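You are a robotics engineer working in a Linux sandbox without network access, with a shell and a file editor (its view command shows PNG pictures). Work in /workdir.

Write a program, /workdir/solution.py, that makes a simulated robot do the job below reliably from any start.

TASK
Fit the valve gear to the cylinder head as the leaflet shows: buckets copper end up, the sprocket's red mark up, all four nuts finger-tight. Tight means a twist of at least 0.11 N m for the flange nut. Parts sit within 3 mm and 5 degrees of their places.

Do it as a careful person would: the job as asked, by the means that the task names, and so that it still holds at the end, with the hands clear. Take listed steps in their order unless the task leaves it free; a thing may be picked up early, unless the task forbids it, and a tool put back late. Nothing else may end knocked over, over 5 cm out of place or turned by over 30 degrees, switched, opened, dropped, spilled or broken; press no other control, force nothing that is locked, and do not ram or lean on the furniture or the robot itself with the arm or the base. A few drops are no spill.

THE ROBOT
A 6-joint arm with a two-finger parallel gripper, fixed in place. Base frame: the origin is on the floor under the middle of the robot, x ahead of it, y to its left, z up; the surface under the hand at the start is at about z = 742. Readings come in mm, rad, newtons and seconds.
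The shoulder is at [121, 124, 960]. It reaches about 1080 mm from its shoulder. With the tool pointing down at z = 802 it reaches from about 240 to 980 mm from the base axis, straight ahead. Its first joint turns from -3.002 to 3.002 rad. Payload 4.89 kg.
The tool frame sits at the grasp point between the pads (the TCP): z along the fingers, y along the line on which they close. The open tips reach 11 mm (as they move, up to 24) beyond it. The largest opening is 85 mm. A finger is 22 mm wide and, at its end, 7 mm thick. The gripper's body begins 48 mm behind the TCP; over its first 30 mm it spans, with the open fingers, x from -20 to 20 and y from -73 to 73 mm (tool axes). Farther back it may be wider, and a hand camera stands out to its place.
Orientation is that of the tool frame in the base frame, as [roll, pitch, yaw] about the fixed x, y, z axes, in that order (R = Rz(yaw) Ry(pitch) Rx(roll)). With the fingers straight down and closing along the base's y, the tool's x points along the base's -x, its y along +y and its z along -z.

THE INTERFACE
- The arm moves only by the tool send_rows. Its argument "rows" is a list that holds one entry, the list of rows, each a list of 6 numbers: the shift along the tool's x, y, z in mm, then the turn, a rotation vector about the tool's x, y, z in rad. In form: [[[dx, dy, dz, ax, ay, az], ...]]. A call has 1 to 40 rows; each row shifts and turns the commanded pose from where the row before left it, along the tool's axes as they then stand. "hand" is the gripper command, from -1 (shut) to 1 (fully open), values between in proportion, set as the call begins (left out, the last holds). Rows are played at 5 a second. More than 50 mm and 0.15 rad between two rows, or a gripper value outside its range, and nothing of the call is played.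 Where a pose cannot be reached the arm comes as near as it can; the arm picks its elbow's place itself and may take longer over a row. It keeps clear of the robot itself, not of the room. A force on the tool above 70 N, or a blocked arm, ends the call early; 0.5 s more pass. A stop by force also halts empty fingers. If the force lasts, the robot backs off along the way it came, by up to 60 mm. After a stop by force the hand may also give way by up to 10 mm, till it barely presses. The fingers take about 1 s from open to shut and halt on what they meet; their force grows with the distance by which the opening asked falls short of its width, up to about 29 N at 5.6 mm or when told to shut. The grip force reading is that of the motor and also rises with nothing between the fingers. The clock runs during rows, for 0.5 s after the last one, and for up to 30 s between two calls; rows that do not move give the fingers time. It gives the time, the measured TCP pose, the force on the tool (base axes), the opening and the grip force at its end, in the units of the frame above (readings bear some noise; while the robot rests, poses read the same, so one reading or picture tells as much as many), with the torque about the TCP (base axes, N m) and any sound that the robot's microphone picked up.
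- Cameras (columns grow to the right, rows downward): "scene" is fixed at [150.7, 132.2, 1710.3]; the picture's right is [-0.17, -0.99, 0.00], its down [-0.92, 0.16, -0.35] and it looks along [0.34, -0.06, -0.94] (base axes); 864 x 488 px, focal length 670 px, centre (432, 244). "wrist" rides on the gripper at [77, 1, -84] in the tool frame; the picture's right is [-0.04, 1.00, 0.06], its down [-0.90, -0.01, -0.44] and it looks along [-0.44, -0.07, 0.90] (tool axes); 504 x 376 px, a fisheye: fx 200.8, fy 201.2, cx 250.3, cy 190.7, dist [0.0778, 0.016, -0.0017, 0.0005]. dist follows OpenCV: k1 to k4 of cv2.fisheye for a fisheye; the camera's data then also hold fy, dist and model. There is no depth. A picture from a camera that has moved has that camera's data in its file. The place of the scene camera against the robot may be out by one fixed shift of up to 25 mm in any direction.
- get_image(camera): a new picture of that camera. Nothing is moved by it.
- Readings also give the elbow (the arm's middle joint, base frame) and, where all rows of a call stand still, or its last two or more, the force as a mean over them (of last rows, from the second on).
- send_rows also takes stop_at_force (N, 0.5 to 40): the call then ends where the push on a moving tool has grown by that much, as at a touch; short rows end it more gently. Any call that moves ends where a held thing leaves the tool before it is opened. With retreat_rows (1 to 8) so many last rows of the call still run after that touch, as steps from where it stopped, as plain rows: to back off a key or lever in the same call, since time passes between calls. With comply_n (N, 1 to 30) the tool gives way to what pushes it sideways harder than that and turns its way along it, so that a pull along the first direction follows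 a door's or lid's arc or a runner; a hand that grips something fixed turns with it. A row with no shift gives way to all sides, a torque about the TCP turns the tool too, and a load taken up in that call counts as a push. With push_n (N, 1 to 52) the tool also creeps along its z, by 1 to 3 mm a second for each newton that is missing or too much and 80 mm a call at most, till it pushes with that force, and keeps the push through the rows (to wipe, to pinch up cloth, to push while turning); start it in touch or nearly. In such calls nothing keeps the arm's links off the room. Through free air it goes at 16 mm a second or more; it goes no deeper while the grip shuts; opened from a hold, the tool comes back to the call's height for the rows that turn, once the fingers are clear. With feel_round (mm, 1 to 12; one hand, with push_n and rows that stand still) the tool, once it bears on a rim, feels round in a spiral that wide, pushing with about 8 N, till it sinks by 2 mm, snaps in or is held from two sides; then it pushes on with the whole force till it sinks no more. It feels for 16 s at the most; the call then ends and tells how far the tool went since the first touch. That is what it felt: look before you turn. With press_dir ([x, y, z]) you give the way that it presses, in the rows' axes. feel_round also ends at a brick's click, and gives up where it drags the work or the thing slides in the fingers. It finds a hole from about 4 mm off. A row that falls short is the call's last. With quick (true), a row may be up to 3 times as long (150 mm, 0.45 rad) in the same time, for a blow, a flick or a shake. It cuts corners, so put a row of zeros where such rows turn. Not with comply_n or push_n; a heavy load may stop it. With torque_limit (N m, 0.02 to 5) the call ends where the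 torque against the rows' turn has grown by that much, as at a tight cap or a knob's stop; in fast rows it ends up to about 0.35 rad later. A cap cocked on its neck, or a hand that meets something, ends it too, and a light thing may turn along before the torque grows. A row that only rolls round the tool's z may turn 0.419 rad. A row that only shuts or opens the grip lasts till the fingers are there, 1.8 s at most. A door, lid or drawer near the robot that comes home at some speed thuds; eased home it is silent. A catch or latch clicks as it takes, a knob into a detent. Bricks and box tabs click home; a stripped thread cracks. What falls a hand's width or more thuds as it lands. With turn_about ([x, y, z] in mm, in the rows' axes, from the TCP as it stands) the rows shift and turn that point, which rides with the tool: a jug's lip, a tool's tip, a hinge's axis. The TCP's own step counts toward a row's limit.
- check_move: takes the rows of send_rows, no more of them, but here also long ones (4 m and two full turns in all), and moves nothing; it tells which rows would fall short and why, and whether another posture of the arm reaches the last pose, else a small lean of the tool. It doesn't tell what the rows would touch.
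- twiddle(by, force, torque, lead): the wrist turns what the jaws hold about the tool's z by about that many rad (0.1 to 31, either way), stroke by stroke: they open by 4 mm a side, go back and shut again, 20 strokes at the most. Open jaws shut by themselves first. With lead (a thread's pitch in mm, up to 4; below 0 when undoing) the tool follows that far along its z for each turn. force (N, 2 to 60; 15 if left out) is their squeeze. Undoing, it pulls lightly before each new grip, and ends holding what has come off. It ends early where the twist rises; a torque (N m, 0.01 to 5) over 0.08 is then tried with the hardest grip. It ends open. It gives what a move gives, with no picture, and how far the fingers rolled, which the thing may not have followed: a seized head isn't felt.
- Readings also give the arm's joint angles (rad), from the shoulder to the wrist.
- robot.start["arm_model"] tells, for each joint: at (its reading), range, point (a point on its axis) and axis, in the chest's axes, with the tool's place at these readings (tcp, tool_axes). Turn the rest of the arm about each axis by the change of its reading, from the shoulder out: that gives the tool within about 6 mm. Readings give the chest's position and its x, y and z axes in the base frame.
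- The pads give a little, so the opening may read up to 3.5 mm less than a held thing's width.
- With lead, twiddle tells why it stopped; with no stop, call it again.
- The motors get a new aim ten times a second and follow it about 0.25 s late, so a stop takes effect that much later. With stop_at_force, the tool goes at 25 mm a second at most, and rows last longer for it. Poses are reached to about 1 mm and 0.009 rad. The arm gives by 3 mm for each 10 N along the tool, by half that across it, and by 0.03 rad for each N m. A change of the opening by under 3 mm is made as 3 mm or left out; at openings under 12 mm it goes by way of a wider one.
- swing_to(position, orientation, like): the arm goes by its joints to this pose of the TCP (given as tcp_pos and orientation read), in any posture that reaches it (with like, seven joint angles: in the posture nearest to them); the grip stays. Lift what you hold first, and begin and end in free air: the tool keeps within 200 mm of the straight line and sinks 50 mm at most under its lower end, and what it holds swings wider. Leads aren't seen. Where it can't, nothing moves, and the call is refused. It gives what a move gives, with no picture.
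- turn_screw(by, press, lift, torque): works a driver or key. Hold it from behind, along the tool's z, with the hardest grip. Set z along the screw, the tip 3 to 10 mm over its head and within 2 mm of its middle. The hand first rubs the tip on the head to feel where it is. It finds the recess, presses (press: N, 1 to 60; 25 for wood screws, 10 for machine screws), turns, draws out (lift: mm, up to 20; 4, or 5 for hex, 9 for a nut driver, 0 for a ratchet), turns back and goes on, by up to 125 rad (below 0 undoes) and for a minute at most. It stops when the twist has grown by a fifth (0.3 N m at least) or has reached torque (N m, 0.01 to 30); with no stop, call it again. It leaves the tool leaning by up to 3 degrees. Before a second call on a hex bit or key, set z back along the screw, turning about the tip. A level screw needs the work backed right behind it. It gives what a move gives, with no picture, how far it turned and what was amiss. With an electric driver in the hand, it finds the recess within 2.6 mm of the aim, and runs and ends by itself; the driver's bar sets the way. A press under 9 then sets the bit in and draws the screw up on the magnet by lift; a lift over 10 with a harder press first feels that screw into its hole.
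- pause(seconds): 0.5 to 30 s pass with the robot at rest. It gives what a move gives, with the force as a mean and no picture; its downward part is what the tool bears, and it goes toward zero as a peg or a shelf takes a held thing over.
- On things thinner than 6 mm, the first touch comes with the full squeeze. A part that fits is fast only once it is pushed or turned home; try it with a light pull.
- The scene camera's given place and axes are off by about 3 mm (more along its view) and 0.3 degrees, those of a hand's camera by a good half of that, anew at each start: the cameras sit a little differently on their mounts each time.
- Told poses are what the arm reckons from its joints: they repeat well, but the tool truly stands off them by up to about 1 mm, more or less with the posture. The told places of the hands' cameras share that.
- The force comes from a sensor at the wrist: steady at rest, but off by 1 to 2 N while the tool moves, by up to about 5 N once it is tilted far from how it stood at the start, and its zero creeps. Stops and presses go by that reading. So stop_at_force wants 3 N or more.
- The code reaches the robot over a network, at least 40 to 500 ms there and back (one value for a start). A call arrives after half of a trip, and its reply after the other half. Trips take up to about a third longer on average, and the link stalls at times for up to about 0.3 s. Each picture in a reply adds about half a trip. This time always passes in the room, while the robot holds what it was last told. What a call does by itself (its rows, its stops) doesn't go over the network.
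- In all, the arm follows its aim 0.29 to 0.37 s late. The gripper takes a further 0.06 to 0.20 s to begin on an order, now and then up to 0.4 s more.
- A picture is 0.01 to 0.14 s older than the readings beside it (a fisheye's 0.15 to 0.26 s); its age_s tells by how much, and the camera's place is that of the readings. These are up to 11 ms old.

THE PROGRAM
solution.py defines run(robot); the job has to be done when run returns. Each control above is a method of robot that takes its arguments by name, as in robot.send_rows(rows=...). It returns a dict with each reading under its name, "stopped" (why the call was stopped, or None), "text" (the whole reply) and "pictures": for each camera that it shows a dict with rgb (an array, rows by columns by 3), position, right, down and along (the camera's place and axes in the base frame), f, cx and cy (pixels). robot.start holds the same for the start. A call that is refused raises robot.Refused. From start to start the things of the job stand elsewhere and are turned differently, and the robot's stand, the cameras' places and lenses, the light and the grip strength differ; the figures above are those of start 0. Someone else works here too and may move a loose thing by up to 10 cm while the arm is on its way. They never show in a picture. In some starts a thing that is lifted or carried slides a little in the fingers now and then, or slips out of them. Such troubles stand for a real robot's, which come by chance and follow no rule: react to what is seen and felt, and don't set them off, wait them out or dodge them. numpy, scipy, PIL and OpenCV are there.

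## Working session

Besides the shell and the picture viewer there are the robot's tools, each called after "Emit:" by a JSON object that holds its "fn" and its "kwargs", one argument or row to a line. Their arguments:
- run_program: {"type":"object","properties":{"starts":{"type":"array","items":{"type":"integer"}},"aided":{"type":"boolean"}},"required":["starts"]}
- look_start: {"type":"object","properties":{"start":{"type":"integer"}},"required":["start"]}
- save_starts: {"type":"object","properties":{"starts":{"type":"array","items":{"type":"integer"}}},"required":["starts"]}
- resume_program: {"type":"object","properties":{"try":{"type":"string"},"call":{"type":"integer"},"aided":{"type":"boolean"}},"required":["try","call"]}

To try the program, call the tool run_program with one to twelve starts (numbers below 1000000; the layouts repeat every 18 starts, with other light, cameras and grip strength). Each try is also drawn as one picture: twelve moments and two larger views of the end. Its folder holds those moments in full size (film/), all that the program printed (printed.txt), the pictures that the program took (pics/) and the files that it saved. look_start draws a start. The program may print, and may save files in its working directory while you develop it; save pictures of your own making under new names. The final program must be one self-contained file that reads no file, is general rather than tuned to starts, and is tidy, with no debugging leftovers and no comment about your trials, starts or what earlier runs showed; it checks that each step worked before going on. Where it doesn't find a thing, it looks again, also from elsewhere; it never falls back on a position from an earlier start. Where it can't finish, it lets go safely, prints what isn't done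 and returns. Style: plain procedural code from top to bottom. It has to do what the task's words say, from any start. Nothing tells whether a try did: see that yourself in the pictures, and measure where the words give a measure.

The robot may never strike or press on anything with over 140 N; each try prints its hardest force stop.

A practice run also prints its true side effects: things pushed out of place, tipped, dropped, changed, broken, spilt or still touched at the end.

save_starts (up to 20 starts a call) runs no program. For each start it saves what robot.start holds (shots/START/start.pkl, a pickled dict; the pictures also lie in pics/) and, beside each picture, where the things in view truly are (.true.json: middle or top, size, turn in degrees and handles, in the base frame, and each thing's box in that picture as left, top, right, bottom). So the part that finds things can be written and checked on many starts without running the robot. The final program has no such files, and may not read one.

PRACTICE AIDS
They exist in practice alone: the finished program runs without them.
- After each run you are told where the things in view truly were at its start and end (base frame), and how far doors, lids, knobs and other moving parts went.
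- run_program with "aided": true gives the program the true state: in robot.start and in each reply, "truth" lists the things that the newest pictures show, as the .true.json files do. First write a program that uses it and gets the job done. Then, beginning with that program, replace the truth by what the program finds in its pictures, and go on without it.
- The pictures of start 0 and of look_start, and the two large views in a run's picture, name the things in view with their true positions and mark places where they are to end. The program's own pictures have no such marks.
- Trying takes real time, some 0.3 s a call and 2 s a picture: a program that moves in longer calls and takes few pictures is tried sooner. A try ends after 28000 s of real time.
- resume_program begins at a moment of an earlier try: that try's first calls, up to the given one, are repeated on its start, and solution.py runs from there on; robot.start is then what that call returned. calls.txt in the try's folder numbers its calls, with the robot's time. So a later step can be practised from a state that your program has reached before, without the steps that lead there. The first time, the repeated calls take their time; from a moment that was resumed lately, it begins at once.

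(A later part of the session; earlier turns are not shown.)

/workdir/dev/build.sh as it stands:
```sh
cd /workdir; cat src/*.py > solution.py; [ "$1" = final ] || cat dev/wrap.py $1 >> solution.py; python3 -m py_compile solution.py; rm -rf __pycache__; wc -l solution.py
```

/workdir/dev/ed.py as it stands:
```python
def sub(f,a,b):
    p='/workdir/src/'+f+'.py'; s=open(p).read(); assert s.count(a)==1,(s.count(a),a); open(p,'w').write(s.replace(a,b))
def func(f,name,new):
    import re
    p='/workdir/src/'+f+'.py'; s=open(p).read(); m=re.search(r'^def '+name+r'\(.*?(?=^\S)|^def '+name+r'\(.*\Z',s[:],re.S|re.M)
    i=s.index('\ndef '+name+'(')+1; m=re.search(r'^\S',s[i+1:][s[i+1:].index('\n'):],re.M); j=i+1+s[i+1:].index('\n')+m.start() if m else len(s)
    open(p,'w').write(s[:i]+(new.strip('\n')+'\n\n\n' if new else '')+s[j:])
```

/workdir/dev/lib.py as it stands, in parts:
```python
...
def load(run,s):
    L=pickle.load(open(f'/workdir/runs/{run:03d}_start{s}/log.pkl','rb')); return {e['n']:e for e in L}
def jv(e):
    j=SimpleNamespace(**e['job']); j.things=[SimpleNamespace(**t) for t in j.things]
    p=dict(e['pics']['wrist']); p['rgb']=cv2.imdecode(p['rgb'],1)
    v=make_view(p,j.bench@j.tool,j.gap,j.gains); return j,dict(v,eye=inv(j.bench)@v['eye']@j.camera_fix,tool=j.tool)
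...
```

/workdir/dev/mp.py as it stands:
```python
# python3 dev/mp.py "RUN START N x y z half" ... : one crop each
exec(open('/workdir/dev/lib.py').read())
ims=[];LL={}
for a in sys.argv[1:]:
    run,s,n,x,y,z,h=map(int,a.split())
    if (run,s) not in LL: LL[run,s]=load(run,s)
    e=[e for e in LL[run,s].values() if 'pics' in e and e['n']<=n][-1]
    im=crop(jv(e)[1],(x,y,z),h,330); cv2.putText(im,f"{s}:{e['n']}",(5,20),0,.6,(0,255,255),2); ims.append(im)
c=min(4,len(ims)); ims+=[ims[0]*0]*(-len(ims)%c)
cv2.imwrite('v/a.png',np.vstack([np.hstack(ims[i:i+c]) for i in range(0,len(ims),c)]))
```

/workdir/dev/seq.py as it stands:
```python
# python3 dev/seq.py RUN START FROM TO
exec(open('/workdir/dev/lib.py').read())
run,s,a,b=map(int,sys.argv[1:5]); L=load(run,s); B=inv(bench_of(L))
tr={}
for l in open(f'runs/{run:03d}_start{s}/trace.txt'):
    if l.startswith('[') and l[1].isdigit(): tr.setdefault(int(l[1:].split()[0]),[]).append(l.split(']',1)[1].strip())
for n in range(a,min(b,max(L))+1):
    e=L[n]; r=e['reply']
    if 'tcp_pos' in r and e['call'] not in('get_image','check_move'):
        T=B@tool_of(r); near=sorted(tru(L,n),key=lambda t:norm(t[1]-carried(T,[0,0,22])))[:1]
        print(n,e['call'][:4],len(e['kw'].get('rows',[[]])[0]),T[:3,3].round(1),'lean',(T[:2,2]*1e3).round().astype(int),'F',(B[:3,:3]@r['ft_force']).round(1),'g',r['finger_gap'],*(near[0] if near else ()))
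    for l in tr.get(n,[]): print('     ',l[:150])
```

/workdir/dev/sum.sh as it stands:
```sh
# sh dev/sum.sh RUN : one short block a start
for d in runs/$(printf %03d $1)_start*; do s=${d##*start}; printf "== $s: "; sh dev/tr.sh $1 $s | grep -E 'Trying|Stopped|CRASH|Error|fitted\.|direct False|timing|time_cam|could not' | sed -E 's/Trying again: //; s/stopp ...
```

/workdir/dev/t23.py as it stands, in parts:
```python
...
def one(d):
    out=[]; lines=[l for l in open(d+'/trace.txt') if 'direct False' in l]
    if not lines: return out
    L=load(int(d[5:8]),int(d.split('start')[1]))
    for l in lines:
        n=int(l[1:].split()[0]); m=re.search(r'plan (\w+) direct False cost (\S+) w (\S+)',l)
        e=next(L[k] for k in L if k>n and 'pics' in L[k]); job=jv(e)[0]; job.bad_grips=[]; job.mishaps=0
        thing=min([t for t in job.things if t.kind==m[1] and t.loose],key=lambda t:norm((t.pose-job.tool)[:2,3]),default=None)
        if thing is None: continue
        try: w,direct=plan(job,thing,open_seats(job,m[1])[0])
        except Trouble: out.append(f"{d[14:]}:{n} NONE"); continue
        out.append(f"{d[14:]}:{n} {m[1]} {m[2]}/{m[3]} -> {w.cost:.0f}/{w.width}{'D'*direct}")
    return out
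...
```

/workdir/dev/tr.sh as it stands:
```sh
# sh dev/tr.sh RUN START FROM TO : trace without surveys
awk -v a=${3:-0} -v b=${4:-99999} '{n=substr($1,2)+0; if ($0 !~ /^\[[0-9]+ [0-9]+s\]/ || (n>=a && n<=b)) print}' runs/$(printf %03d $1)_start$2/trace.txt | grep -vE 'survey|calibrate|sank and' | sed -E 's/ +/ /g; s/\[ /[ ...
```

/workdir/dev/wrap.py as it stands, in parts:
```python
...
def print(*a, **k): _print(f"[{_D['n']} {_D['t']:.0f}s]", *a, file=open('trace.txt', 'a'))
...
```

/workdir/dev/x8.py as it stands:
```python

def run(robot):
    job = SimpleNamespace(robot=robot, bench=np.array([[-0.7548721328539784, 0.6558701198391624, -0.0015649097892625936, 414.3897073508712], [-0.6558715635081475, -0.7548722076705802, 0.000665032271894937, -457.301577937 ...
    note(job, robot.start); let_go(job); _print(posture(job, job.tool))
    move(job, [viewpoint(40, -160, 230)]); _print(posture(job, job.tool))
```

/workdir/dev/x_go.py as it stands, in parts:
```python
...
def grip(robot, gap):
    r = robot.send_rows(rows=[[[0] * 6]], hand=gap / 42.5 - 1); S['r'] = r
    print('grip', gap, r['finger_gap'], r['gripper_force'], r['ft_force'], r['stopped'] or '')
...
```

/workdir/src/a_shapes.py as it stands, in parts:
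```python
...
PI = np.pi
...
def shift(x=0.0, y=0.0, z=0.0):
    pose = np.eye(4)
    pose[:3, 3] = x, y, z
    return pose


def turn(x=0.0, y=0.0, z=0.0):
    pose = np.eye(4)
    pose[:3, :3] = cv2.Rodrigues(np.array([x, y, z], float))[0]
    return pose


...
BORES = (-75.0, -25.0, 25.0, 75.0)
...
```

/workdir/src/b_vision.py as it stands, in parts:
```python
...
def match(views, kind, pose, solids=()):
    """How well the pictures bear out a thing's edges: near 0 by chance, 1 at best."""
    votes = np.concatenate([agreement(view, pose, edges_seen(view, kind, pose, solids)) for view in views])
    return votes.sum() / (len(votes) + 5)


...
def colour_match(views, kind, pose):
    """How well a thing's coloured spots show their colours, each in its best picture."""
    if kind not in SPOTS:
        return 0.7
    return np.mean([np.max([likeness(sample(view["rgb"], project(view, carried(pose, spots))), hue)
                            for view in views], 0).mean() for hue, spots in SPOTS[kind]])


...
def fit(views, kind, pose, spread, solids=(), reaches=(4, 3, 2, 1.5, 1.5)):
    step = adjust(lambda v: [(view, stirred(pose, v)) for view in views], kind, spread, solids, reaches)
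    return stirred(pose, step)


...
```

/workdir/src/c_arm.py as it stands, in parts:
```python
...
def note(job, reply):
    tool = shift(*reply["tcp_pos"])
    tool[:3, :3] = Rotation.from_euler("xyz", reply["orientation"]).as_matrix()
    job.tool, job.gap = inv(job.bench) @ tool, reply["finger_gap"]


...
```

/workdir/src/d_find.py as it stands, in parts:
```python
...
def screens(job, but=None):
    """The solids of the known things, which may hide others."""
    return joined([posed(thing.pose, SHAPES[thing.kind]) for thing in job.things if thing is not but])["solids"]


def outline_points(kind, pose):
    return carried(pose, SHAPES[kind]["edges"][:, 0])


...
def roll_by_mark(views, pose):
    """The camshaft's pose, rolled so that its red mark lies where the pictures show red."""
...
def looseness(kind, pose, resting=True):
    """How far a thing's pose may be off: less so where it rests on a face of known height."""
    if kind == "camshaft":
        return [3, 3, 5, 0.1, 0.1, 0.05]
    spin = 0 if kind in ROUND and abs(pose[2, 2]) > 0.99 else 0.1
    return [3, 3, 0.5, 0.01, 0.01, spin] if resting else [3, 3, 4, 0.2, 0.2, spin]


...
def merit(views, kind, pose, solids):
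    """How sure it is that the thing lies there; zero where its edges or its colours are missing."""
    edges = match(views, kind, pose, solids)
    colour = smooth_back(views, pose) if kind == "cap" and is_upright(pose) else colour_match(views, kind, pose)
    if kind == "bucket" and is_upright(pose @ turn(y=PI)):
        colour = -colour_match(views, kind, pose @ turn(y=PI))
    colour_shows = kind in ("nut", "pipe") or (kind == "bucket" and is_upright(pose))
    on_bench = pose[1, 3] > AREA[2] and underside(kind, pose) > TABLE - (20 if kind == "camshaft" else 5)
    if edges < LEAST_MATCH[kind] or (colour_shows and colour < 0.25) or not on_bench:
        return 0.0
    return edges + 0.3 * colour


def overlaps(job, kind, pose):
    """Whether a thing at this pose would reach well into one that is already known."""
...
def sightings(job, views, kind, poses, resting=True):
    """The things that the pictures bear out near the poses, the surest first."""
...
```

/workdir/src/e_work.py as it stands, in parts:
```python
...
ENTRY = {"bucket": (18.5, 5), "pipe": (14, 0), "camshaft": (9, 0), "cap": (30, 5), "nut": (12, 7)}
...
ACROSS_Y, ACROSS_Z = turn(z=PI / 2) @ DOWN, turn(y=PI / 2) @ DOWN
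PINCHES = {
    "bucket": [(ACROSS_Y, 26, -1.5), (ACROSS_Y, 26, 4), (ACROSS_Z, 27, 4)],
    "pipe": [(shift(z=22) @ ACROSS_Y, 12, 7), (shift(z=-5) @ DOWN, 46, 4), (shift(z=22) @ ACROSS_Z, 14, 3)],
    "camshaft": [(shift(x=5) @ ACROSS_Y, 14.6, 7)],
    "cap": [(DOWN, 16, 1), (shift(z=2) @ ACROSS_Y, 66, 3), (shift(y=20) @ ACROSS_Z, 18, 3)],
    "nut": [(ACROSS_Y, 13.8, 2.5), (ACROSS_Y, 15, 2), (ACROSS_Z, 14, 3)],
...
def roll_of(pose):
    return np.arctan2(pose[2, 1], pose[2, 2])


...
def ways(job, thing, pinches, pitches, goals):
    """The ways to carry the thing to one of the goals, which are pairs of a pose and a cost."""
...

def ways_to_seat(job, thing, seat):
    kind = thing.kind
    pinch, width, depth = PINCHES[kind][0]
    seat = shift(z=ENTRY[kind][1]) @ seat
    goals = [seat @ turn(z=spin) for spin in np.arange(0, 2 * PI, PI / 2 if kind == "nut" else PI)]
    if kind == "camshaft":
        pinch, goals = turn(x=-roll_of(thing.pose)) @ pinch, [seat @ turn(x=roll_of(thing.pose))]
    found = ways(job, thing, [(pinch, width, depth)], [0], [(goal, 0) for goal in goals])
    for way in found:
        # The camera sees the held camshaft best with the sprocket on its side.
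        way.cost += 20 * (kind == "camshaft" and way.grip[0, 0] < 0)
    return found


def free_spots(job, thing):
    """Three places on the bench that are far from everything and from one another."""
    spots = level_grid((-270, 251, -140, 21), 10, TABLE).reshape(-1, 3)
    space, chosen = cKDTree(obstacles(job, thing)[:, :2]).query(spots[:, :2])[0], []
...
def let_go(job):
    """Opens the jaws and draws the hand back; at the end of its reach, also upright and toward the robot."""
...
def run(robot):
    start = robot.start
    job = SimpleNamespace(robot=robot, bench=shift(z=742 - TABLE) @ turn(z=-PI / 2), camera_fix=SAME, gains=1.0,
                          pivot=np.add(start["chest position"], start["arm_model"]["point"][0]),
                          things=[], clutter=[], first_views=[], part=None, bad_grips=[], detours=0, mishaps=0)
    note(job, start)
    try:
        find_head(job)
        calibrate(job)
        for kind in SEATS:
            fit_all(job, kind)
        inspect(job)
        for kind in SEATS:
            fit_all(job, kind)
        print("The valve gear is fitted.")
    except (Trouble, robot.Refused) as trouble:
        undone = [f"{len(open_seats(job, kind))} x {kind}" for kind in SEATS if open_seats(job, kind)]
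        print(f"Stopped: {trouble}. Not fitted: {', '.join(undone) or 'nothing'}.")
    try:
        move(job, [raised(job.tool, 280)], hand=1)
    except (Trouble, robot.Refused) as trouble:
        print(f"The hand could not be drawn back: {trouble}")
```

Emit:
{"fn": "run_program", "kwargs": {
  "starts": [54,56,57,60,62,65,66,69],
  "aided": true
}}

```text
start 54: the program ran to its end; ended at 3733 s after 1342 calls; force stops 0; side effects: none; picture: runs/026_start54/film.png
truly, at the start (base frame, mm): tappet bucket middle [509.0, 284.0, 746.0], turned -87.0 degrees; tappet bucket middle [339.0, 176.0, 746.0], turned 149.0 degrees; tappet bucket middle [642.0, 319.0, 746.0], turned 133.0 degrees; tappet bucket middle [405.0, 224.0, 746.0], turned -165.0 degrees; camshaft middle [260.0, 168.0, 751.0], turned -79.0 degrees; bearing cap middle [342.0, -166.0, 741.0], turned 178.0 degrees; bearing cap middle [533.0, -149.0, 741.0], turned -120.0 degrees; oil pipe middle [337.0, 257.0, 765.0], turned -84.0 degrees; flange nut middle [464.0, -211.0, 739.0], turned -178.0 degrees; flange nut middle [382.0, 32.0, 739.0], turned 95.0 degrees; flange nut middle [519.0, -83.0, 739.0], turned 90.0 degrees; flange nut middle [360.0, -50.0, 739.0], turned 104.0 degrees; valve gear leaflet middle [758.0, 54.0, 865.0], turned -100.0 degrees; pillar nut middle [523.0, 446.0, 739.0], turned -48.0 degrees; large yellow gear middle [428.0, 395.0, 739.0], turned -53.0 degrees; pillar nut middle [519.0, 506.0, 739.0], turned -61.0 degrees
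truly, at the end (base frame, mm): tappet bucket middle [508.0, -7.0, 780.0], turned 112.0 degrees; tappet bucket middle [499.0, 92.0, 780.0], turned 61.0 degrees; tappet bucket middle [503.0, 42.0, 780.0], turned 28.0 degrees; tappet bucket middle [494.0, 142.0, 780.0], turned 85.0 degrees; camshaft middle [502.0, 55.0, 806.0], turned -84.0 degrees; bearing cap middle [506.0, 17.0, 815.0], turned -84.0 degrees; bearing cap middle [496.0, 117.0, 815.0], turned -85.0 degrees; oil pipe middle [545.0, 71.0, 799.0], turned -84.0 degrees; flange nut middle [482.0, 15.0, 831.0], turned -29.0 degrees; flange nut middle [520.0, 119.0, 831.0], turned 82.0 degrees; flange nut middle [530.0, 20.0, 831.0], turned -156.0 degrees; flange nut middle [472.0, 115.0, 831.0], turned 152.0 degrees; valve gear leaflet middle [758.0, 54.0, 865.0], turned -100.0 degrees

start 56: the program ran to its end; ended at 4535 s after 1395 calls; force stops 0; side effects: cam pipe on the floor; picture: runs/026_start56/film.png
truly, at the start (base frame, mm): tappet bucket middle [485.0, -223.0, 761.0], turned 45.0 degrees; tappet bucket middle [399.0, -334.0, 761.0], turned -99.0 degrees; tappet bucket middle [628.0, -433.0, 761.0], turned -95.0 degrees; tappet bucket middle [514.0, -376.0, 761.0], turned -119.0 degrees; camshaft middle [180.0, -456.0, 766.0], turned 57.0 degrees; bearing cap middle [450.0, -617.0, 756.0], turned 147.0 degrees; bearing cap middle [139.0, -600.0, 756.0], turned 104.0 degrees; oil pipe middle [439.0, -274.0, 780.0], turned -142.0 degrees; flange nut middle [140.0, -654.0, 754.0], turned -75.0 degrees; flange nut middle [165.0, -689.0, 754.0], turned 116.0 degrees; flange nut middle [249.0, -595.0, 754.0], turned 0.0 degrees; flange nut middle [265.0, -687.0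, 754.0], turned -104.0 degrees; large red gear middle [567.0, -111.0, 754.0], turned -119.0 degrees; large yellow gear middle [619.0, -300.0, 754.0], turned -173.0 degrees
truly, at the end (base frame, mm): tappet bucket middle [309.0, -561.0, 795.0], turned -115.0 degrees; tappet bucket middle [388.0, -499.0, 795.0], turned -157.0 degrees; tappet bucket middle [348.0, -530.0, 795.0], turned 174.0 degrees; tappet bucket middle [427.0, -468.0, 795.0], turned 160.0 degrees; camshaft middle [180.0, -456.0, 766.0], turned 57.0 degrees; bearing cap middle [450.0, -617.0, 756.0], turned 147.0 degrees; bearing cap middle [139.0, -600.0, 756.0], turned 104.0 degrees; oil pipe middle [252.0, 796.0, 12.0], turned -2.0 degrees; flange nut middle [140.0, -654.0, 754.0], turned -75.0 degrees; flange nut middle [165.0, -689.0, 754.0], turned 116.0 degrees; flange nut middle [249.0, -595.0, 754.0], turned 0.0 degrees; flange nut middle [265.0, -687.0, 754.0], turned -104.0 degrees; valve gear leaflet middle [546.0, -735.0, 880.0], turned -132.0 degrees

start 57: the program ran to its end; ended at 2851 s after 1089 calls; force stops 0; side effects: none; picture: runs/026_start57/film.png
truly, at the start (base frame, mm): tappet bucket middle [466.0, -115.0, 758.0], turned -116.0 degrees; tappet bucket middle [351.0, -239.0, 758.0], turned -73.0 degrees; tappet bucket middle [568.0, -366.0, 758.0], turned 44.0 degrees; tappet bucket middle [520.0, -319.0, 758.0], turned 145.0 degrees; camshaft middle [192.0, -294.0, 766.0], turned -154.0 degrees; bearing cap middle [236.0, -490.0, 753.0], turned -119.0 degrees; bearing cap middle [167.0, -596.0, 753.0], turned -3.0 degrees; oil pipe middle [414.0, -165.0, 777.0], turned -138.0 degrees; flange nut middle [257.0, -388.0, 751.0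], turned 82.0 degrees; flange nut middle [395.0, -496.0, 751.0], turned 151.0 degrees; flange nut middle [85.0, -488.0, 751.0], turned -157.0 degrees; flange nut middle [270.0, -603.0, 751.0], turned -172.0 degrees; valve gear leaflet middle [495.0, -618.0, 877.0], turned -143.0 degrees
truly, at the end (base frame, mm): tappet bucket middle [378.0, -393.0, 792.0], turned 94.0 degrees; tappet bucket middle [304.0, -461.0, 792.0], turned 137.0 degrees; tappet bucket middle [341.0, -427.0, 792.0], turned -38.0 degrees; tappet bucket middle [415.0, -360.0, 792.0], turned -66.0 degrees; camshaft middle [351.0, -418.0, 818.0], turned -138.0 degrees; bearing cap middle [397.0, -377.0, 827.0], turned 42.0 degrees; bearing cap middle [323.0, -444.0, 827.0], turned -138.0 degrees; oil pipe middle [390.0, -443.0, 811.0], turned 42.0 degrees; flange nut middle [413.0, -394.0, 843.0], turned 71.0 degrees; flange nut middle [307.0, -426.0, 843.0], turned -78.0 degrees; flange nut middle [381.0, -359.0, 843.0], turned -99.0 degrees; flange nut middle [339.0, -462.0, 843.0], turned -149.0 degrees; valve gear leaflet middle [495.0, -618.0, 877.0], turned -143.0 degrees

start 60: the program ran to its end; ended at 2451 s after 898 calls; force stops 0; side effects: none; picture: runs/026_start60/film.png
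truly, at the start (base frame, mm): tappet bucket middle [78.0, 602.0, 756.0], turned -82.0 degrees; tappet bucket middle [144.0, 412.0, 756.0], turned 90.0 degrees; tappet bucket middle [161.0, 668.0, 756.0], turned -119.0 degrees; tappet bucket middle [64.0, 555.0, 756.0], turned 76.0 degrees; camshaft middle [137.0, 348.0, 776.0], turned -42.0 degrees; bearing cap middle [258.0, 229.0, 751.0], turned 37.0 degrees; bearing cap middle [383.0, 213.0, 751.0], turned -104.0 degrees; oil pipe middle [1.0, 483.0, 775.0], turned -42.0 degrees; flange nut middle [259.0, 146.0, 749.0], turned -78.0 degrees; flange nut middle [234.0, 359.0, 749.0], turned 56.0 degrees; flange nut middle [350.0, 519.0, 749.0], turned 81.0 degrees; flange nut middle [403.0, 352.0, 749.0], turned -36.0 degrees; filter cover middle [474.0, 75.0, 777.0], turned -12.0 degrees; scrap tray middle [499.0, 259.0, 757.0], turned 18.0 degrees; sealing collar middle [516.0, -56.0, 747.0], turned -77.0 degrees
truly, at the end (base frame, mm): tappet bucket middle [194.0, 505.0, 790.0], turned -25.0 degrees; tappet bucket middle [231.0, 472.0, 790.0], turned 178.0 degrees; tappet bucket middle [269.0, 438.0, 790.0], turned -42.0 degrees; tappet bucket middle [306.0, 406.0, 790.0], turned 60.0 degrees; camshaft middle [258.0, 448.0, 816.0], turned -42.0 degrees; bearing cap middle [287.0, 422.0, 825.0], turned 138.0 degrees; bearing cap middle [213.0, 489.0, 825.0], turned -41.0 degrees; oil pipe middle [279.0, 489.0, 809.0], turned 138.0 degrees; flange nut middle [229.0, 506.0, 841.0], turned -55.0 degrees; flange nut middle [197.0, 471.0, 841.0], turned 35.0 degrees; flange nut middle [303.0, 440.0, 841.0], turned 100.0 degrees; flange nut middle [271.0, 404.0, 841.0], turned 75.0 degrees; valve gear leaflet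 middle [465.0, 587.0, 875.0], turned -44.0 degrees; scrap tray middle [499.0, 259.0, 757.0], turned 18.0 degrees

start 62: the program ran to its end; ended at 2846 s after 1037 calls; force stops 0; side effects: none; picture: runs/026_start62/film.png
truly, at the start (base frame, mm): tappet bucket middle [481.0, -309.0, 758.0], turned 110.0 degrees; tappet bucket middle [359.0, -381.0, 758.0], turned -173.0 degrees; tappet bucket middle [627.0, -275.0, 758.0], turned 31.0 degrees; tappet bucket middle [568.0, -369.0, 758.0], turned -82.0 degrees; camshaft middle [299.0, -338.0, 779.0], turned -130.0 degrees; bearing cap middle [107.0, -591.0, 754.0], turned -106.0 degrees; bearing cap middle [237.0, -546.0, 754.0], turned -136.0 degrees; oil pipe middle [430.0, -198.0, 778.0], turned -130.0 degrees; flange nut middle [253.0, -484.0, 752.0], turned -19.0 degrees; flange nut middle [120.0, -508.0, 752.0], turned -126.0 degrees; flange nut middle [274.0, -676.0, 752.0], turned -133.0 degrees; flange nut middle [402.0, -588.0, 752.0], turned -100.0 degrees; scrap tray middle [166.0, -767.0, 760.0], turned -103.0 degrees; filter cover middle [7.0, -729.0, 780.0], turned -113.0 degrees
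truly, at the end (base frame, mm): tappet bucket middle [425.0, -429.0, 792.0], turned 63.0 degrees; tappet bucket middle [361.0, -505.0, 792.0], turned -13.0 degrees; tappet bucket middle [393.0, -467.0, 792.0], turned -73.0 degrees; tappet bucket middle [457.0, -391.0, 792.0], turned -159.0 degrees; camshaft middle [402.0, -456.0, 818.0], turned -130.0 degrees; bearing cap middle [376.0, -486.0, 828.0], turned 50.0 degrees; bearing cap middle [441.0, -410.0, 828.0], turned -129.0 degrees; oil pipe middle [443.0, -476.0, 812.0], turned 50.0 degrees; flange nut middle [423.0, -394.0, 844.0], turned -11.0 degrees; flange nut middle [459.0, -425.0, 844.0], turned -82.0 degrees; flange nut middle [395.0, -502.0, 844.0], turned 12.0 degrees; flange nut middle [358.0, -471.0, 844.0], turned -155.0 degrees; valve gear leaflet middle [617.0, -606.0, 877.0], turned -128.0 degrees

start 65: the program ran to its end; ended at 2982 s after 996 calls; force stops 0; side effects: none; picture: runs/026_start65/film.png
truly, at the start (base frame, mm): tappet bucket middle [439.0, -267.0, 752.0], turned -41.0 degrees; tappet bucket middle [351.0, -308.0, 752.0], turned 3.0 degrees; tappet bucket middle [631.0, -483.0, 752.0], turned 34.0 degrees; tappet bucket middle [540.0, -329.0, 752.0], turned 49.0 degrees; camshaft middle [263.0, -432.0, 758.0], turned -120.0 degrees; bearing cap middle [367.0, -686.0, 748.0], turned -94.0 degrees; bearing cap middle [243.0, -623.0, 748.0], turned -11.0 degrees; oil pipe middle [505.0, -257.0, 772.0], turned -137.0 degrees; flange nut middle [319.0, -569.0, 746.0], turned -12.0 degrees; flange nut middle [383.0, -444.0, 746.0], turned -172.0 degrees; flange nut middle [542.0, -367.0, 746.0], turned -52.0 degrees; flange nut middle [303.0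, -691.0, 746.0], turned 173.0 degrees; large red gear middle [649.0, -165.0, 746.0], turned -147.0 degrees; large yellow gear middle [688.0, -283.0, 746.0], turned -152.0 degrees; chain sprocket middle [753.0, -190.0, 746.0], turned -138.0 degrees; large blue gear middle [748.0, -99.0, 746.0], turned -113.0 degrees
truly, at the end (base frame, mm): camshaft middle [445.0, -510.0, 813.0], turned -137.0 degrees; bearing cap middle [489.0, -469.0, 822.0], turned -137.0 degrees; bearing cap middle [416.0, -536.0, 822.0], turned -137.0 degrees; oil pipe middle [482.0, -535.0, 806.0], turned -137.0 degrees; flange nut middle [399.0, -519.0, 838.0], turned 13.0 degrees; flange nut middle [432.0, -554.0, 838.0], turned -56.0 degrees; flange nut middle [506.0, -486.0, 838.0], turned -68.0 degrees; flange nut middle [473.0, -451.0, 838.0], turned -142.0 degrees; valve gear leaflet middle [579.0, -744.0, 872.0], turned -137.0 degrees

start 66: the program ran to its end; ended at 6768 s after 2012 calls; force stops 0; side effects: none; picture: runs/026_start66/film.png
truly, at the start (base frame, mm): tappet bucket middle [603.0, -231.0, 752.0], turned -165.0 degrees; tappet bucket middle [211.0, -470.0, 752.0], turned 125.0 degrees; tappet bucket middle [523.0, -273.0, 752.0], turned -145.0 degrees; tappet bucket middle [375.0, -372.0, 752.0], turned -39.0 degrees; camshaft middle [647.0, -355.0, 757.0], turned -145.0 degrees; bearing cap middle [487.0, -502.0, 747.0], turned 113.0 degrees; bearing cap middle [327.0, -769.0, 747.0], turned 101.0 degrees; oil pipe middle [474.0, -214.0, 771.0], turned -139.0 degrees; flange nut middle [326.0, -417.0, 745.0], turned -126.0 degrees; flange nut middle [432.0, -553.0, 745.0], turned 23.0 degrees; flange nut middle [294.0,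 -528.0, 745.0], turned 133.0 degrees; flange nut middle [373.0, -600.0, 745.0], turned 55.0 degrees; filter cover middle [-54.0, -626.0, 773.0], turned -138.0 degrees; scrap tray middle [101.0, -654.0, 753.0], turned -117.0 degrees
truly, at the end (base frame, mm): tappet bucket middle [358.0, -507.0, 786.0], turned -137.0 degrees; tappet bucket middle [433.0, -441.0, 786.0], turned 75.0 degrees; tappet bucket middle [471.0, -408.0, 786.0], turned 123.0 degrees; tappet bucket middle [396.0, -473.0, 786.0], turned -130.0 degrees; camshaft middle [434.0, -425.0, 821.0], turned -140.0 degrees; bearing cap middle [487.0, -502.0, 747.0], turned 113.0 degrees; bearing cap middle [327.0, -769.0, 747.0], turned 101.0 degrees; oil pipe middle [443.0, -491.0, 805.0], turned -139.0 degrees; flange nut middle [326.0, -417.0, 745.0], turned -126.0 degrees; flange nut middle [433.0, -551.0, 745.0], turned 23.0 degrees; flange nut middle [294.0, -528.0, 745.0], turned 133.0 degrees; flange nut middle [373.0, -600.0, 745.0], turned 55.0 degrees; valve gear leaflet middle [640.0, -616.0, 871.0], turned -143.0 degrees

start 69: the program ran to its end; ended at 5657 s after 2579 calls; force stops 0; side effects: cam nut0 on the floor; picture: runs/026_start69/film.png
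truly, at the start (base frame, mm): tappet bucket middle [587.0, -355.0, 749.0], turned -109.0 degrees; tappet bucket middle [531.0, -180.0, 749.0], turned -137.0 degrees; tappet bucket middle [706.0, -264.0, 749.0], turned -48.0 degrees; tappet bucket middle [629.0, -416.0, 749.0], turned -31.0 degrees; camshaft middle [354.0, -358.0, 770.0], turned -132.0 degrees; bearing cap middle [295.0, -545.0, 745.0], turned 25.0 degrees; bearing cap middle [407.0, -810.0, 745.0], turned 90.0 degrees; oil pipe middle [488.0, -222.0, 769.0], turned -132.0 degrees; flange nut middle [152.0, -518.0, 743.0], turned 158.0 degrees; flange nut middle [377.0, -428.0, 743.0], turned 86.0 degrees; flange nut middle [147.0, -575.0, 743.0], turned -158.0 degrees; flange nut middle [234.0, -523.0, 743.0], turned -156.0 degrees; large red gear middle [652.0, -90.0, 743.0], turned 171.0 degrees; large blue gear middle [676.0, 19.0, 743.0], turned -140.0 degrees; large yellow gear middle [611.0, -213.0, 743.0], turned -85.0 degrees; chain sprocket middle [739.0, -129.0, 743.0], turned -100.0 degrees
truly, at the end (base frame, mm): camshaft middle [453.0, -480.0, 809.0], turned -132.0 degrees; bearing cap middle [493.0, -434.0, 819.0], turned 50.0 degrees; bearing cap middle [427.0, -509.0, 819.0], turned 48.0 degrees; oil pipe middle [492.0, -500.0, 803.0], turned -132.0 degrees; flange nut middle [476.0, -418.0, 835.0], turned 104.0 degrees; flange nut middle [409.0, -493.0, 835.0], turned 133.0 degrees; flange nut middle [512.0, -450.0, 835.0], turned -123.0 degrees; valve gear leaflet middle [635.0, -633.0, 868.0], turned -127.0 degrees; large yellow gear middle [611.0, -213.0, 743.0], turned -85.0 degrees
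```

```bash
cd /workdir; show(){ sh dev/tr.sh 26 $1 | sed -n "/TEST DROP $2/,\$p" | grep -E 'examine|plan|Trying|pick|Stopped' | grep -v nothing | sed -E 's/stopped in row [0-9]+: the held thing left.*/DROP/; s/direct False //' | cut -c1-135 | head -$3; echo; }; show 56 pipe 14; show 66 camshaft 14; show 69 nut 45
```

```text
[288] Trying again: TEST DROP pipe [-99 -46 92]
[369] Trying again: no pipe is to be seen
[505] Trying again: no pipe is to be seen
[665] Trying again: no pipe is to be seen
[849] Trying again: no pipe is to be seen
[1047] Trying again: no pipe is to be seen
[1218] Trying again: no pipe is to be seen
[1391] Trying again: no pipe is to be seen
[1394] Stopped: a pipe could not be fitted Not fitted: 1 x pipe, 1 x camshaft, 2 x cap, 4 x nut.

[582] Trying again: TEST DROP camshaft [-42 7 105]
[663] examine camshaft [-14 -20 44] -> [-47.7 -11.2 30] [102.7 -2.4 -0.9] 0.54
[663] examine TRUE [-35.5 -11.3 30.9] 108
[664] plan camshaft direct True cost 738 w 14.6 take [-43.4 -11.3 47.2 0 0 1.6] give [5 0 39 0 0 1.6] room -5.1
[669] Trying again: the hand met something
[792] examine camshaft [19 -26 44] -> [-47.9 -11.4 30] [109.7 -2.5 -0.8] 0.57
[792] examine TRUE [-35.5 -11.3 30.9] 108
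[830] plan camshaft direct True cost 754 w 14.6 take [-43.6 -11.5 47.2 0 0 -1.6] give [5 0 39 0 0 -1.6] room -4.9
[835] Trying again: the hand met something
[1007] examine camshaft [-20 61 44] -> [-47.7 -11.4 30.1] [108.9 -2.5 -0.8] 0.65
[1007] examine TRUE [-35.5 -11.3 30.9] 108
[1021] plan camshaft direct True cost 810 w 14.6 take [-43.4 -11.4 47.3 0 0 1.6] give [5 0 39 0 0 1.6] room -5.0
[1031] Trying again: the fingers met something beside the camshaft
[1203] examine camshaft [-5 37 44] -> [-47.7 -11.5 30.1] [108.6 -2.6 -0.8] 0.60

[509] Trying again: TEST DROP nut [94 -49 92]
[542] examine nut [52 -88 -45] -> [51.6 -89.5 -44.8] [-110.9 66.1 -157.2] 0.79
[542] examine TRUE [51.8 -89.9 -43.8] 99
[543] plan nut direct True cost 3 w 13.8 take [240.5 -198.9 -24.4 0 0 -1] give [-50 -24 75.5 0 0 0] room 20.0
[555] pick nut at [240.3 -199.2 -45.9] held [0.21 0.01 22] gap 12.7
[559] Trying again: TEST DROP nut [95 -53 85]
[622] examine nut [52 -90 -45] -> [51.7 -89.5 -44.5] [144.5 81.6 97.6] 0.82
[622] examine TRUE [51.8 -89.9 -43.8] 99
[736] plan nut cost 21 w 15 take [19.9 -97 -23.1 0 0 -0.5] give [-270 3 -23 0 0 0] room 4.6
[744] pick nut at [23.5 -90.9 -45.1] held [-6.61 -0.08 23] gap 13.2
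[763] examine nut [-270 10 -45] -> [-270.3 10.9 -45.5] [-0.7 -0.7 62.3] 1.00
[763] examine TRUE [-269.6 10.7 -43.8] 0
[818] plan nut direct True cost 3 w 13.8 take [-271 10.5 -23.9 0 0 0] give [-50 -24 75.5 0 0 0] room 20.0
[827] pick nut at [-270.3 10.5 -45.5] held [0 -0.04 20.79] gap 13.2
[900] plan nut direct True cost 3 w 13.8 take [189.2 -134.4 -24.2 0 0 -0.8] give [-50 24 75.5 0 0 0] room 20.0
[908] pick nut at [189.4 -134.5 -45.7] held [-0.44 0.07 21.17] gap 14.9
[977] plan nut cost 14 w 15 take [59.2 -98 -24.5 0.4 0.4 0.8] give [262.9 -127.1 -27.9 -0.6 0.6 -0.8] room 8.5
[986] pick nut at [50.9 -88.6 -44.9] held [-0.51 0.07 23.75] gap 15.1
[1007] examine nut [250 -140 -43] -> [248.8 -140.4 -45.7] [-0.4 0.4 43.3] 0.99
[1007] examine TRUE [248.7 -140.9 -43.8] 0
[1062] plan nut direct True cost 3 w 13.8 take [248.3 -140.3 -24.2 0 0 -0.8] give [50 -24 75.5 0 0 0] room 20.0
[1071] pick nut at [249 -140.3 -45.7] held [-0.58 -0.01 21.76] gap 14.9
[1141] Trying again: no nut is to be seen
[1223] Trying again: no nut is to be seen
[1384] Trying again: no nut is to be seen
[1545] examine nut [-20 22 17] -> [2.3 51.2 22.7] [-126.4 70.3 -35.4] 0.66
[1545] examine TRUE [-50.1 23.6 48.7] 0
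[1571] plan nut cost 526 w 0 take [2.3 51.2 56.2 0 0 -1.6] give [2.3 23.2 56.2 0 0 -1.6] room -5.5
[1574] Trying again: the fingertips did not come down on the part
[1797] Trying again: no nut is to be seen
[2033] Trying again: no nut is to be seen
[2291] Trying again: no nut is to be seen
[2575] Trying again: no nut is to be seen
[2578] Stopped: a nut could not be fitted Not fitted: 1 x nut.
```

```bash
cd /workdir && python3 dev/seq.py 26 56 282 290 | grep send | cut -c1-120; python3 dev/seq.py 26 69 554 561 | grep send| cut -c1-120; python3 dev/seq.py 26 66 664 670 | grep send| cut -c1-120; python3 dev/mp.py "26 66 654 -35 -11 30 130" "26 66 657 -35 -11 30 130" "26 66 660 -35 -11 30 130" "26 66 663 -35 -11 30 130"; echo "real drops by kind:"; for d in runs/01[1-9]_start* runs/02[0-6]_start*; do [ -f $d/trace.txt ] && awk '/ pick /{k=$4} /Trying again.*held thing left/{print k}' $d/trace.txt; done | sort | uniq -c
```

```text
282 send 17 [-204.9 -144.5   19.4] lean [0 3] F [ 0.9 -0.2  0.5] g 20.0 pipe [-204.4 -145.5  -20.8] 0 0
283 send 1 [-204.9 -144.5   19.5] lean [0 3] F [0.6 0.1 0.6] g 12.1 pipe [-204.4 -145.5  -20.8] 1 0
285 send 16 [-98.1 -46.1  92.5] lean [2 5] F [-0.3  0.1 -0.9] g 12.1 pipe [-98.2 -47.4  52.7] -94 0
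286 send 4 [-98.6 -46.4  92.2] lean [178  71] F [ 0.3 -0.4 -0.5] g 12.1 pipe [-92.2 -44.5  52.7] -93 11
287 send 1 [-98.6 -46.4  92.3] lean [178  71] F [ 0.3 -0.5 -0.1] g 37.3 bucket [-75.4  -0.2  -5.1] -58 0
288 send 1 [-98.6 -46.4  92.3] lean [178  71] F [ 0.6 -0.4 -0.1] g 0.0 bucket [-75.4  -0.2  -5.1] -58 0
289 send 1 [-98.6 -46.4  92.3] lean [178  71] F [ 0.5 -0.2 -0. ] g 7.9 bucket [-75.4  -0.2  -5.1] -58 0
290 send 7 [-104.6  -49.1  127.3] lean [178  71] F [-0.1 -0.   0.2] g 7.9 bucket [-75.4  -0.2  -5.1] -58 0
554 send 1 [ 240.2 -198.5  -23.9] lean [ 2 -3] F [ 0.5  0.2 -0.4] g 12.7 nut [ 240.3 -199.2  -44.2] -60 0
556 send 17 [ 94.7 -52.8  84.7] lean [-1  0] F [ 0.8 -0.2 -1.6] g 12.7 nut [ 94.1 -54.2  63.5] -30 1
557 send 4 [ 94.8 -52.8  85. ] lean [-63 177] F [ 0.1 -0.1 -1.5] g 12.7 nut [ 92.9 -49.8  64.5] -30 11
558 send 1 [ 94.8 -52.8  85. ] lean [-63 177] F [ 0.4 -0.3 -1.2] g 37.9 cap [50.5 -0.4 32.8] 180 0
559 send 1 [ 94.8 -52.8  85. ] lean [-63 177] F [ 0.4 -0.4 -1.3] g 0.0 cap [50.5 -0.4 32.8] 180 0
560 send 1 [ 94.8 -52.8  85. ] lean [-63 177] F [ 0.  0. -1.] g 7.9 cap [50.5 -0.4 32.8] 180 0
561 send 7 [ 97.4 -59.8 119.7] lean [-63 177] F [ 0.   0.3 -1. ] g 7.9 cap [50.5 -0.4 32.8] 180 0
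665 send 33 [-44.9 -10.9 103.8] lean [41  4] F [-0.4  0.6 -0.8] g 19.6 camshaft [-35.5 -11.3  30.9] -1 108
667 send 7 [-44.9 -12.6  83. ] lean [37 21] F [-0.2 -0.4 -0.1] g 19.6 camshaft [-35.5 -11.3  30.9] -1 108
669 send 5 [-44.9 -13.4  77. ] lean [35 28] F [-1.  -0.4 -0. ] g 19.6 camshaft [-35.5 -11.3  30.9] -1 108
670 send 1 [-44.9 -13.4  76.9] lean [38 28] F [-1.1 -0.8 -0.6] g 27.6 camshaft [-35.5 -11.3  30.9] -1 108
real drops by kind:
     29 bucket
      2 camshaft
     20 cap
     18 nut
     12 pipe
```

View /workdir/v/a.png

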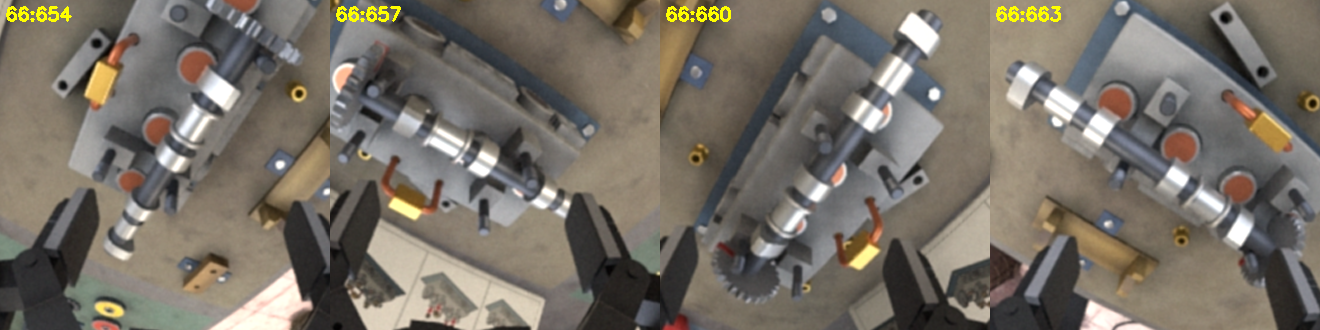

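```bash
cd /workdir && cat > dev/q.py <<'E'
from ed import *
func('e_work','ways_to_seat','''def ways_to_seat(job, thing, seat):
    kind = thing.kind
    seat = shift(z=ENTRY[kind][1]) @ seat
    if kind != "camshaft":
        spins = np.arange(0, 2 * PI, PI / 2 if kind == "nut" else PI)
        return ways(job, thing, PINCHES[kind][:1], [0], [(seat @ turn(z=spin), 0) for spin in spins])
    # The camshaft is taken however it is rolled: by the shaft, or failing that by the next lobe.
    rolled = turn(x=roll_of(thing.pose))
    points = outline_points(kind, rolled)
    lobe = points[abs(points[:, 0] - BORES[2]) < 7, 1]
    pinches = PINCHES[kind] + [(shift(BORES[2], (lobe.min() + lobe.max()) / 2) @ ACROSS_Y, np.ptp(lobe), 8)]
    found = ways(job, thing, [(inv(rolled) @ pinch, *sizes) for pinch, *sizes in pinches], [0], [(seat @ rolled, 0)])
    for way in found:
        # The camera sees the held camshaft best with the sprocket on its side.
        way.cost += 20 * (way.grip[0, 0] < 0) + 100 * (way.width != pinches[0][1])
    return found
''')
sub('e_work','''print(f"Stopped: {trouble}. Not fitted''','''print(f"Stopped: {trouble}. Not fitted''')
E
(cd dev && python3 q.py); cat > dev/mkresume.py <<'E'
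# python3 dev/mkresume.py RUN START CALL -> dev/x8.py (restores job state for resume_program)
exec(open('/workdir/dev/lib.py').read())
run,s,n=map(int,sys.argv[1:]); L=load(run,s)
st=next(L[k]['job'] for k in L if k>n and 'job' in L[k])
open('/workdir/dev/x8.py','w').write(f'''
def find_head(job):
    st = _pk.loads({pickle.dumps(st)!r})
    vars(job).update(st, things=[SimpleNamespace(**t) for t in st['things']]); note(job, job.robot.start); let_go(job)
def calibrate(job): pass
''')
E
python3 dev/mkresume.py 26 66 582 && sh dev/build.sh dev/x8.py
```

```text
1538 solution.py
```

Emit:
{"fn": "resume_program", "kwargs": {
  "try": "026_start66",
  "call": 582,
  "aided": true
}}

```text
start 66: the program ran to its end; ended at 3917 s after 706 calls; force stops 0; side effects: none; picture: runs/027_start66/film.png
truly, at the start (base frame, mm): tappet bucket middle [603.0, -231.0, 752.0], turned -165.0 degrees; tappet bucket middle [211.0, -470.0, 752.0], turned 125.0 degrees; tappet bucket middle [523.0, -273.0, 752.0], turned -145.0 degrees; tappet bucket middle [375.0, -372.0, 752.0], turned -39.0 degrees; camshaft middle [647.0, -355.0, 757.0], turned -145.0 degrees; bearing cap middle [487.0, -502.0, 747.0], turned 113.0 degrees; bearing cap middle [327.0, -769.0, 747.0], turned 101.0 degrees; oil pipe middle [474.0, -214.0, 771.0], turned -139.0 degrees; flange nut middle [326.0, -417.0, 745.0], turned -126.0 degrees; flange nut middle [432.0, -553.0, 745.0], turned 23.0 degrees; flange nut middle [294.0, -528.0, 745.0], turned 133.0 degrees; flange nut middle [373.0, -600.0, 745.0], turned 55.0 degrees; filter cover middle [-54.0, -626.0, 773.0], turned -138.0 degrees; scrap tray middle [101.0, -654.0, 753.0], turned -117.0 degrees
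truly, at the end (base frame, mm): tappet bucket middle [433.0, -441.0, 786.0], turned 75.0 degrees; tappet bucket middle [471.0, -408.0, 786.0], turned 123.0 degrees; tappet bucket middle [395.0, -473.0, 786.0], turned -131.0 degrees; camshaft middle [406.0, -464.0, 812.0], turned -139.0 degrees; bearing cap middle [377.0, -490.0, 821.0], turned 41.0 degrees; bearing cap middle [452.0, -424.0, 821.0], turned -139.0 degrees; oil pipe middle [443.0, -491.0, 805.0], turned -139.0 degrees; flange nut middle [392.0, -508.0, 837.0], turned -153.0 degrees; flange nut middle [468.0, -443.0, 837.0], turned 28.0 degrees; flange nut middle [361.0, -472.0, 837.0], turned -146.0 degrees; flange nut middle [436.0, -406.0, 837.0], turned 93.0 degrees; valve gear leaflet middle [640.0, -616.0, 871.0], turned -143.0 degrees; scrap tray middle [101.0, -654.0, 753.0], turned -117.0 degrees
```

```bash
cd /workdir && sh dev/tr.sh 27 66 | grep -v -E 'survey|held_now|twiddle' | cut -c1-140 | head -30
```

```text
[33] examine camshaft [-254 78 -34] -> nothing
[33] Trying again: no camshaft is to be seen
[96] examine camshaft [-48 -11 30] -> nothing
[109] examine camshaft [-476 298 -18] -> nothing
[121] examine camshaft [100 52 44] -> nothing
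[133] examine camshaft [64 -32 44] -> nothing
[133] Trying again: no camshaft is to be seen
[196] examine camshaft [-48 -11 30] -> nothing
[209] examine camshaft [-473 -242 -18] -> nothing
[221] examine camshaft [-92 -53 44] -> nothing
[221] Trying again: no camshaft is to be seen
[284] examine camshaft [-48 -11 30] -> nothing
[297] examine camshaft [-452 -242 -18] -> nothing
[297] Trying again: no camshaft is to be seen
[360] examine camshaft [-48 -11 30] -> nothing
[372] examine camshaft [457 253 -18] -> nothing
[372] Trying again: no camshaft is to be seen
[435] examine camshaft [-48 -11 30] -> nothing
[447] examine camshaft [-23 61 44] -> [-47.5 -11.5 30.2] [106.6 -2.5 -0.8] 0.60
[447] examine TRUE [-35.5 -11.3 30.9] 108
[459] examine camshaft [16 58 44] -> [-47.6 -11.6 30.2] [113.1 -2.6 -0.8] 0.67
[459] examine TRUE [-35.5 -11.3 30.9] 108
[460] plan camshaft direct True cost 115 w 22.4341907119125 take [-23.4 -11.9 47.3 0 0 1.6] give [25 0 38 0 0 1.6] room 8.5
[470] pick camshaft at [-47.8 -11.7 30] held [-24.85 0.15 15.02] gap 22.4
[503] time_camshaft TRUE [11.2 -0.2 21.9] 0
[503] time_camshaft timing [] -0.2
[504] plan cap direct True cost 19 w 16 take [269.9 178.6 -19.4 0 0 -2.1] give [-50 0 59 0 0 0] room 20.0
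[515] pick cap at [270.7 179 -42.6] held [-0.41 0.43 22.86] gap 15.9
[526] feel_face press 0.1
[528] plan cap direct False cost 8 w 66 take [-23.8 86.5 -28.3 -0.4 0.1 -0.3] give [213.8 -136.2 -28.1 -0.3 0.3 -0.8] room 6.8
```

```bash
cd /workdir && cat > dev/t24.py <<'E'
exec(open('/workdir/dev/lib.py').read())
L=load(27,66)
T=shift(-47.6,-11.5,30.2); T[:3,:3]=Rotation.from_euler('xyz',[108,-2.5,-0.8],degrees=True).as_matrix()
for n1 in (96,447,459):
    ns=[n for n in L if 'pics' in L[n] and n<=n1][-4:]; views=[jv(L[n])[1] for n in ns]; job=jv(L[ns[-1]])[0]
    q=fit(views,'camshaft',T,looseness('camshaft',T),screens(job))
    print(ns,match(views,'camshaft',q,screens(job)).round(2),colour_match(views,'camshaft',q).round(2),overlaps(job,'camshaft',q),np.degrees(roll_of(roll_by_mark(views,q))).round(),[round(t.score,2) for t in sightings(job,views,'camshaft',[T],False)])
E
python3 dev/t24.py
```

```text
[87, 90, 93, 96] 0.51 0.35 False 103.0 [np.float64(0.51)]
[438, 441, 444, 447] 0.5 0.4 False 107.0 [np.float64(0.59)]
[450, 453, 456, 459] 0.48 0.25 False 105.0 [np.float64(0.48)]
```

```bash
cd /workdir && cat > dev/q.py <<'E'
from ed import *
sub('d_find','''        colour = -colour_match(views, kind, pose @ turn(y=PI))
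''','''        colour = -colour_match(views, kind, pose @ turn(y=PI))  # upside down, it shows no copper
    if kind == "camshaft":
        colour = max(colour, 0.6)  # its mark may be turned out of sight
''')
E
(cd dev && python3 q.py); awk 'length>120{print FILENAME":"FNR": "$0}' src/*.py; sh dev/build.sh
```

```text
1535 solution.py
```

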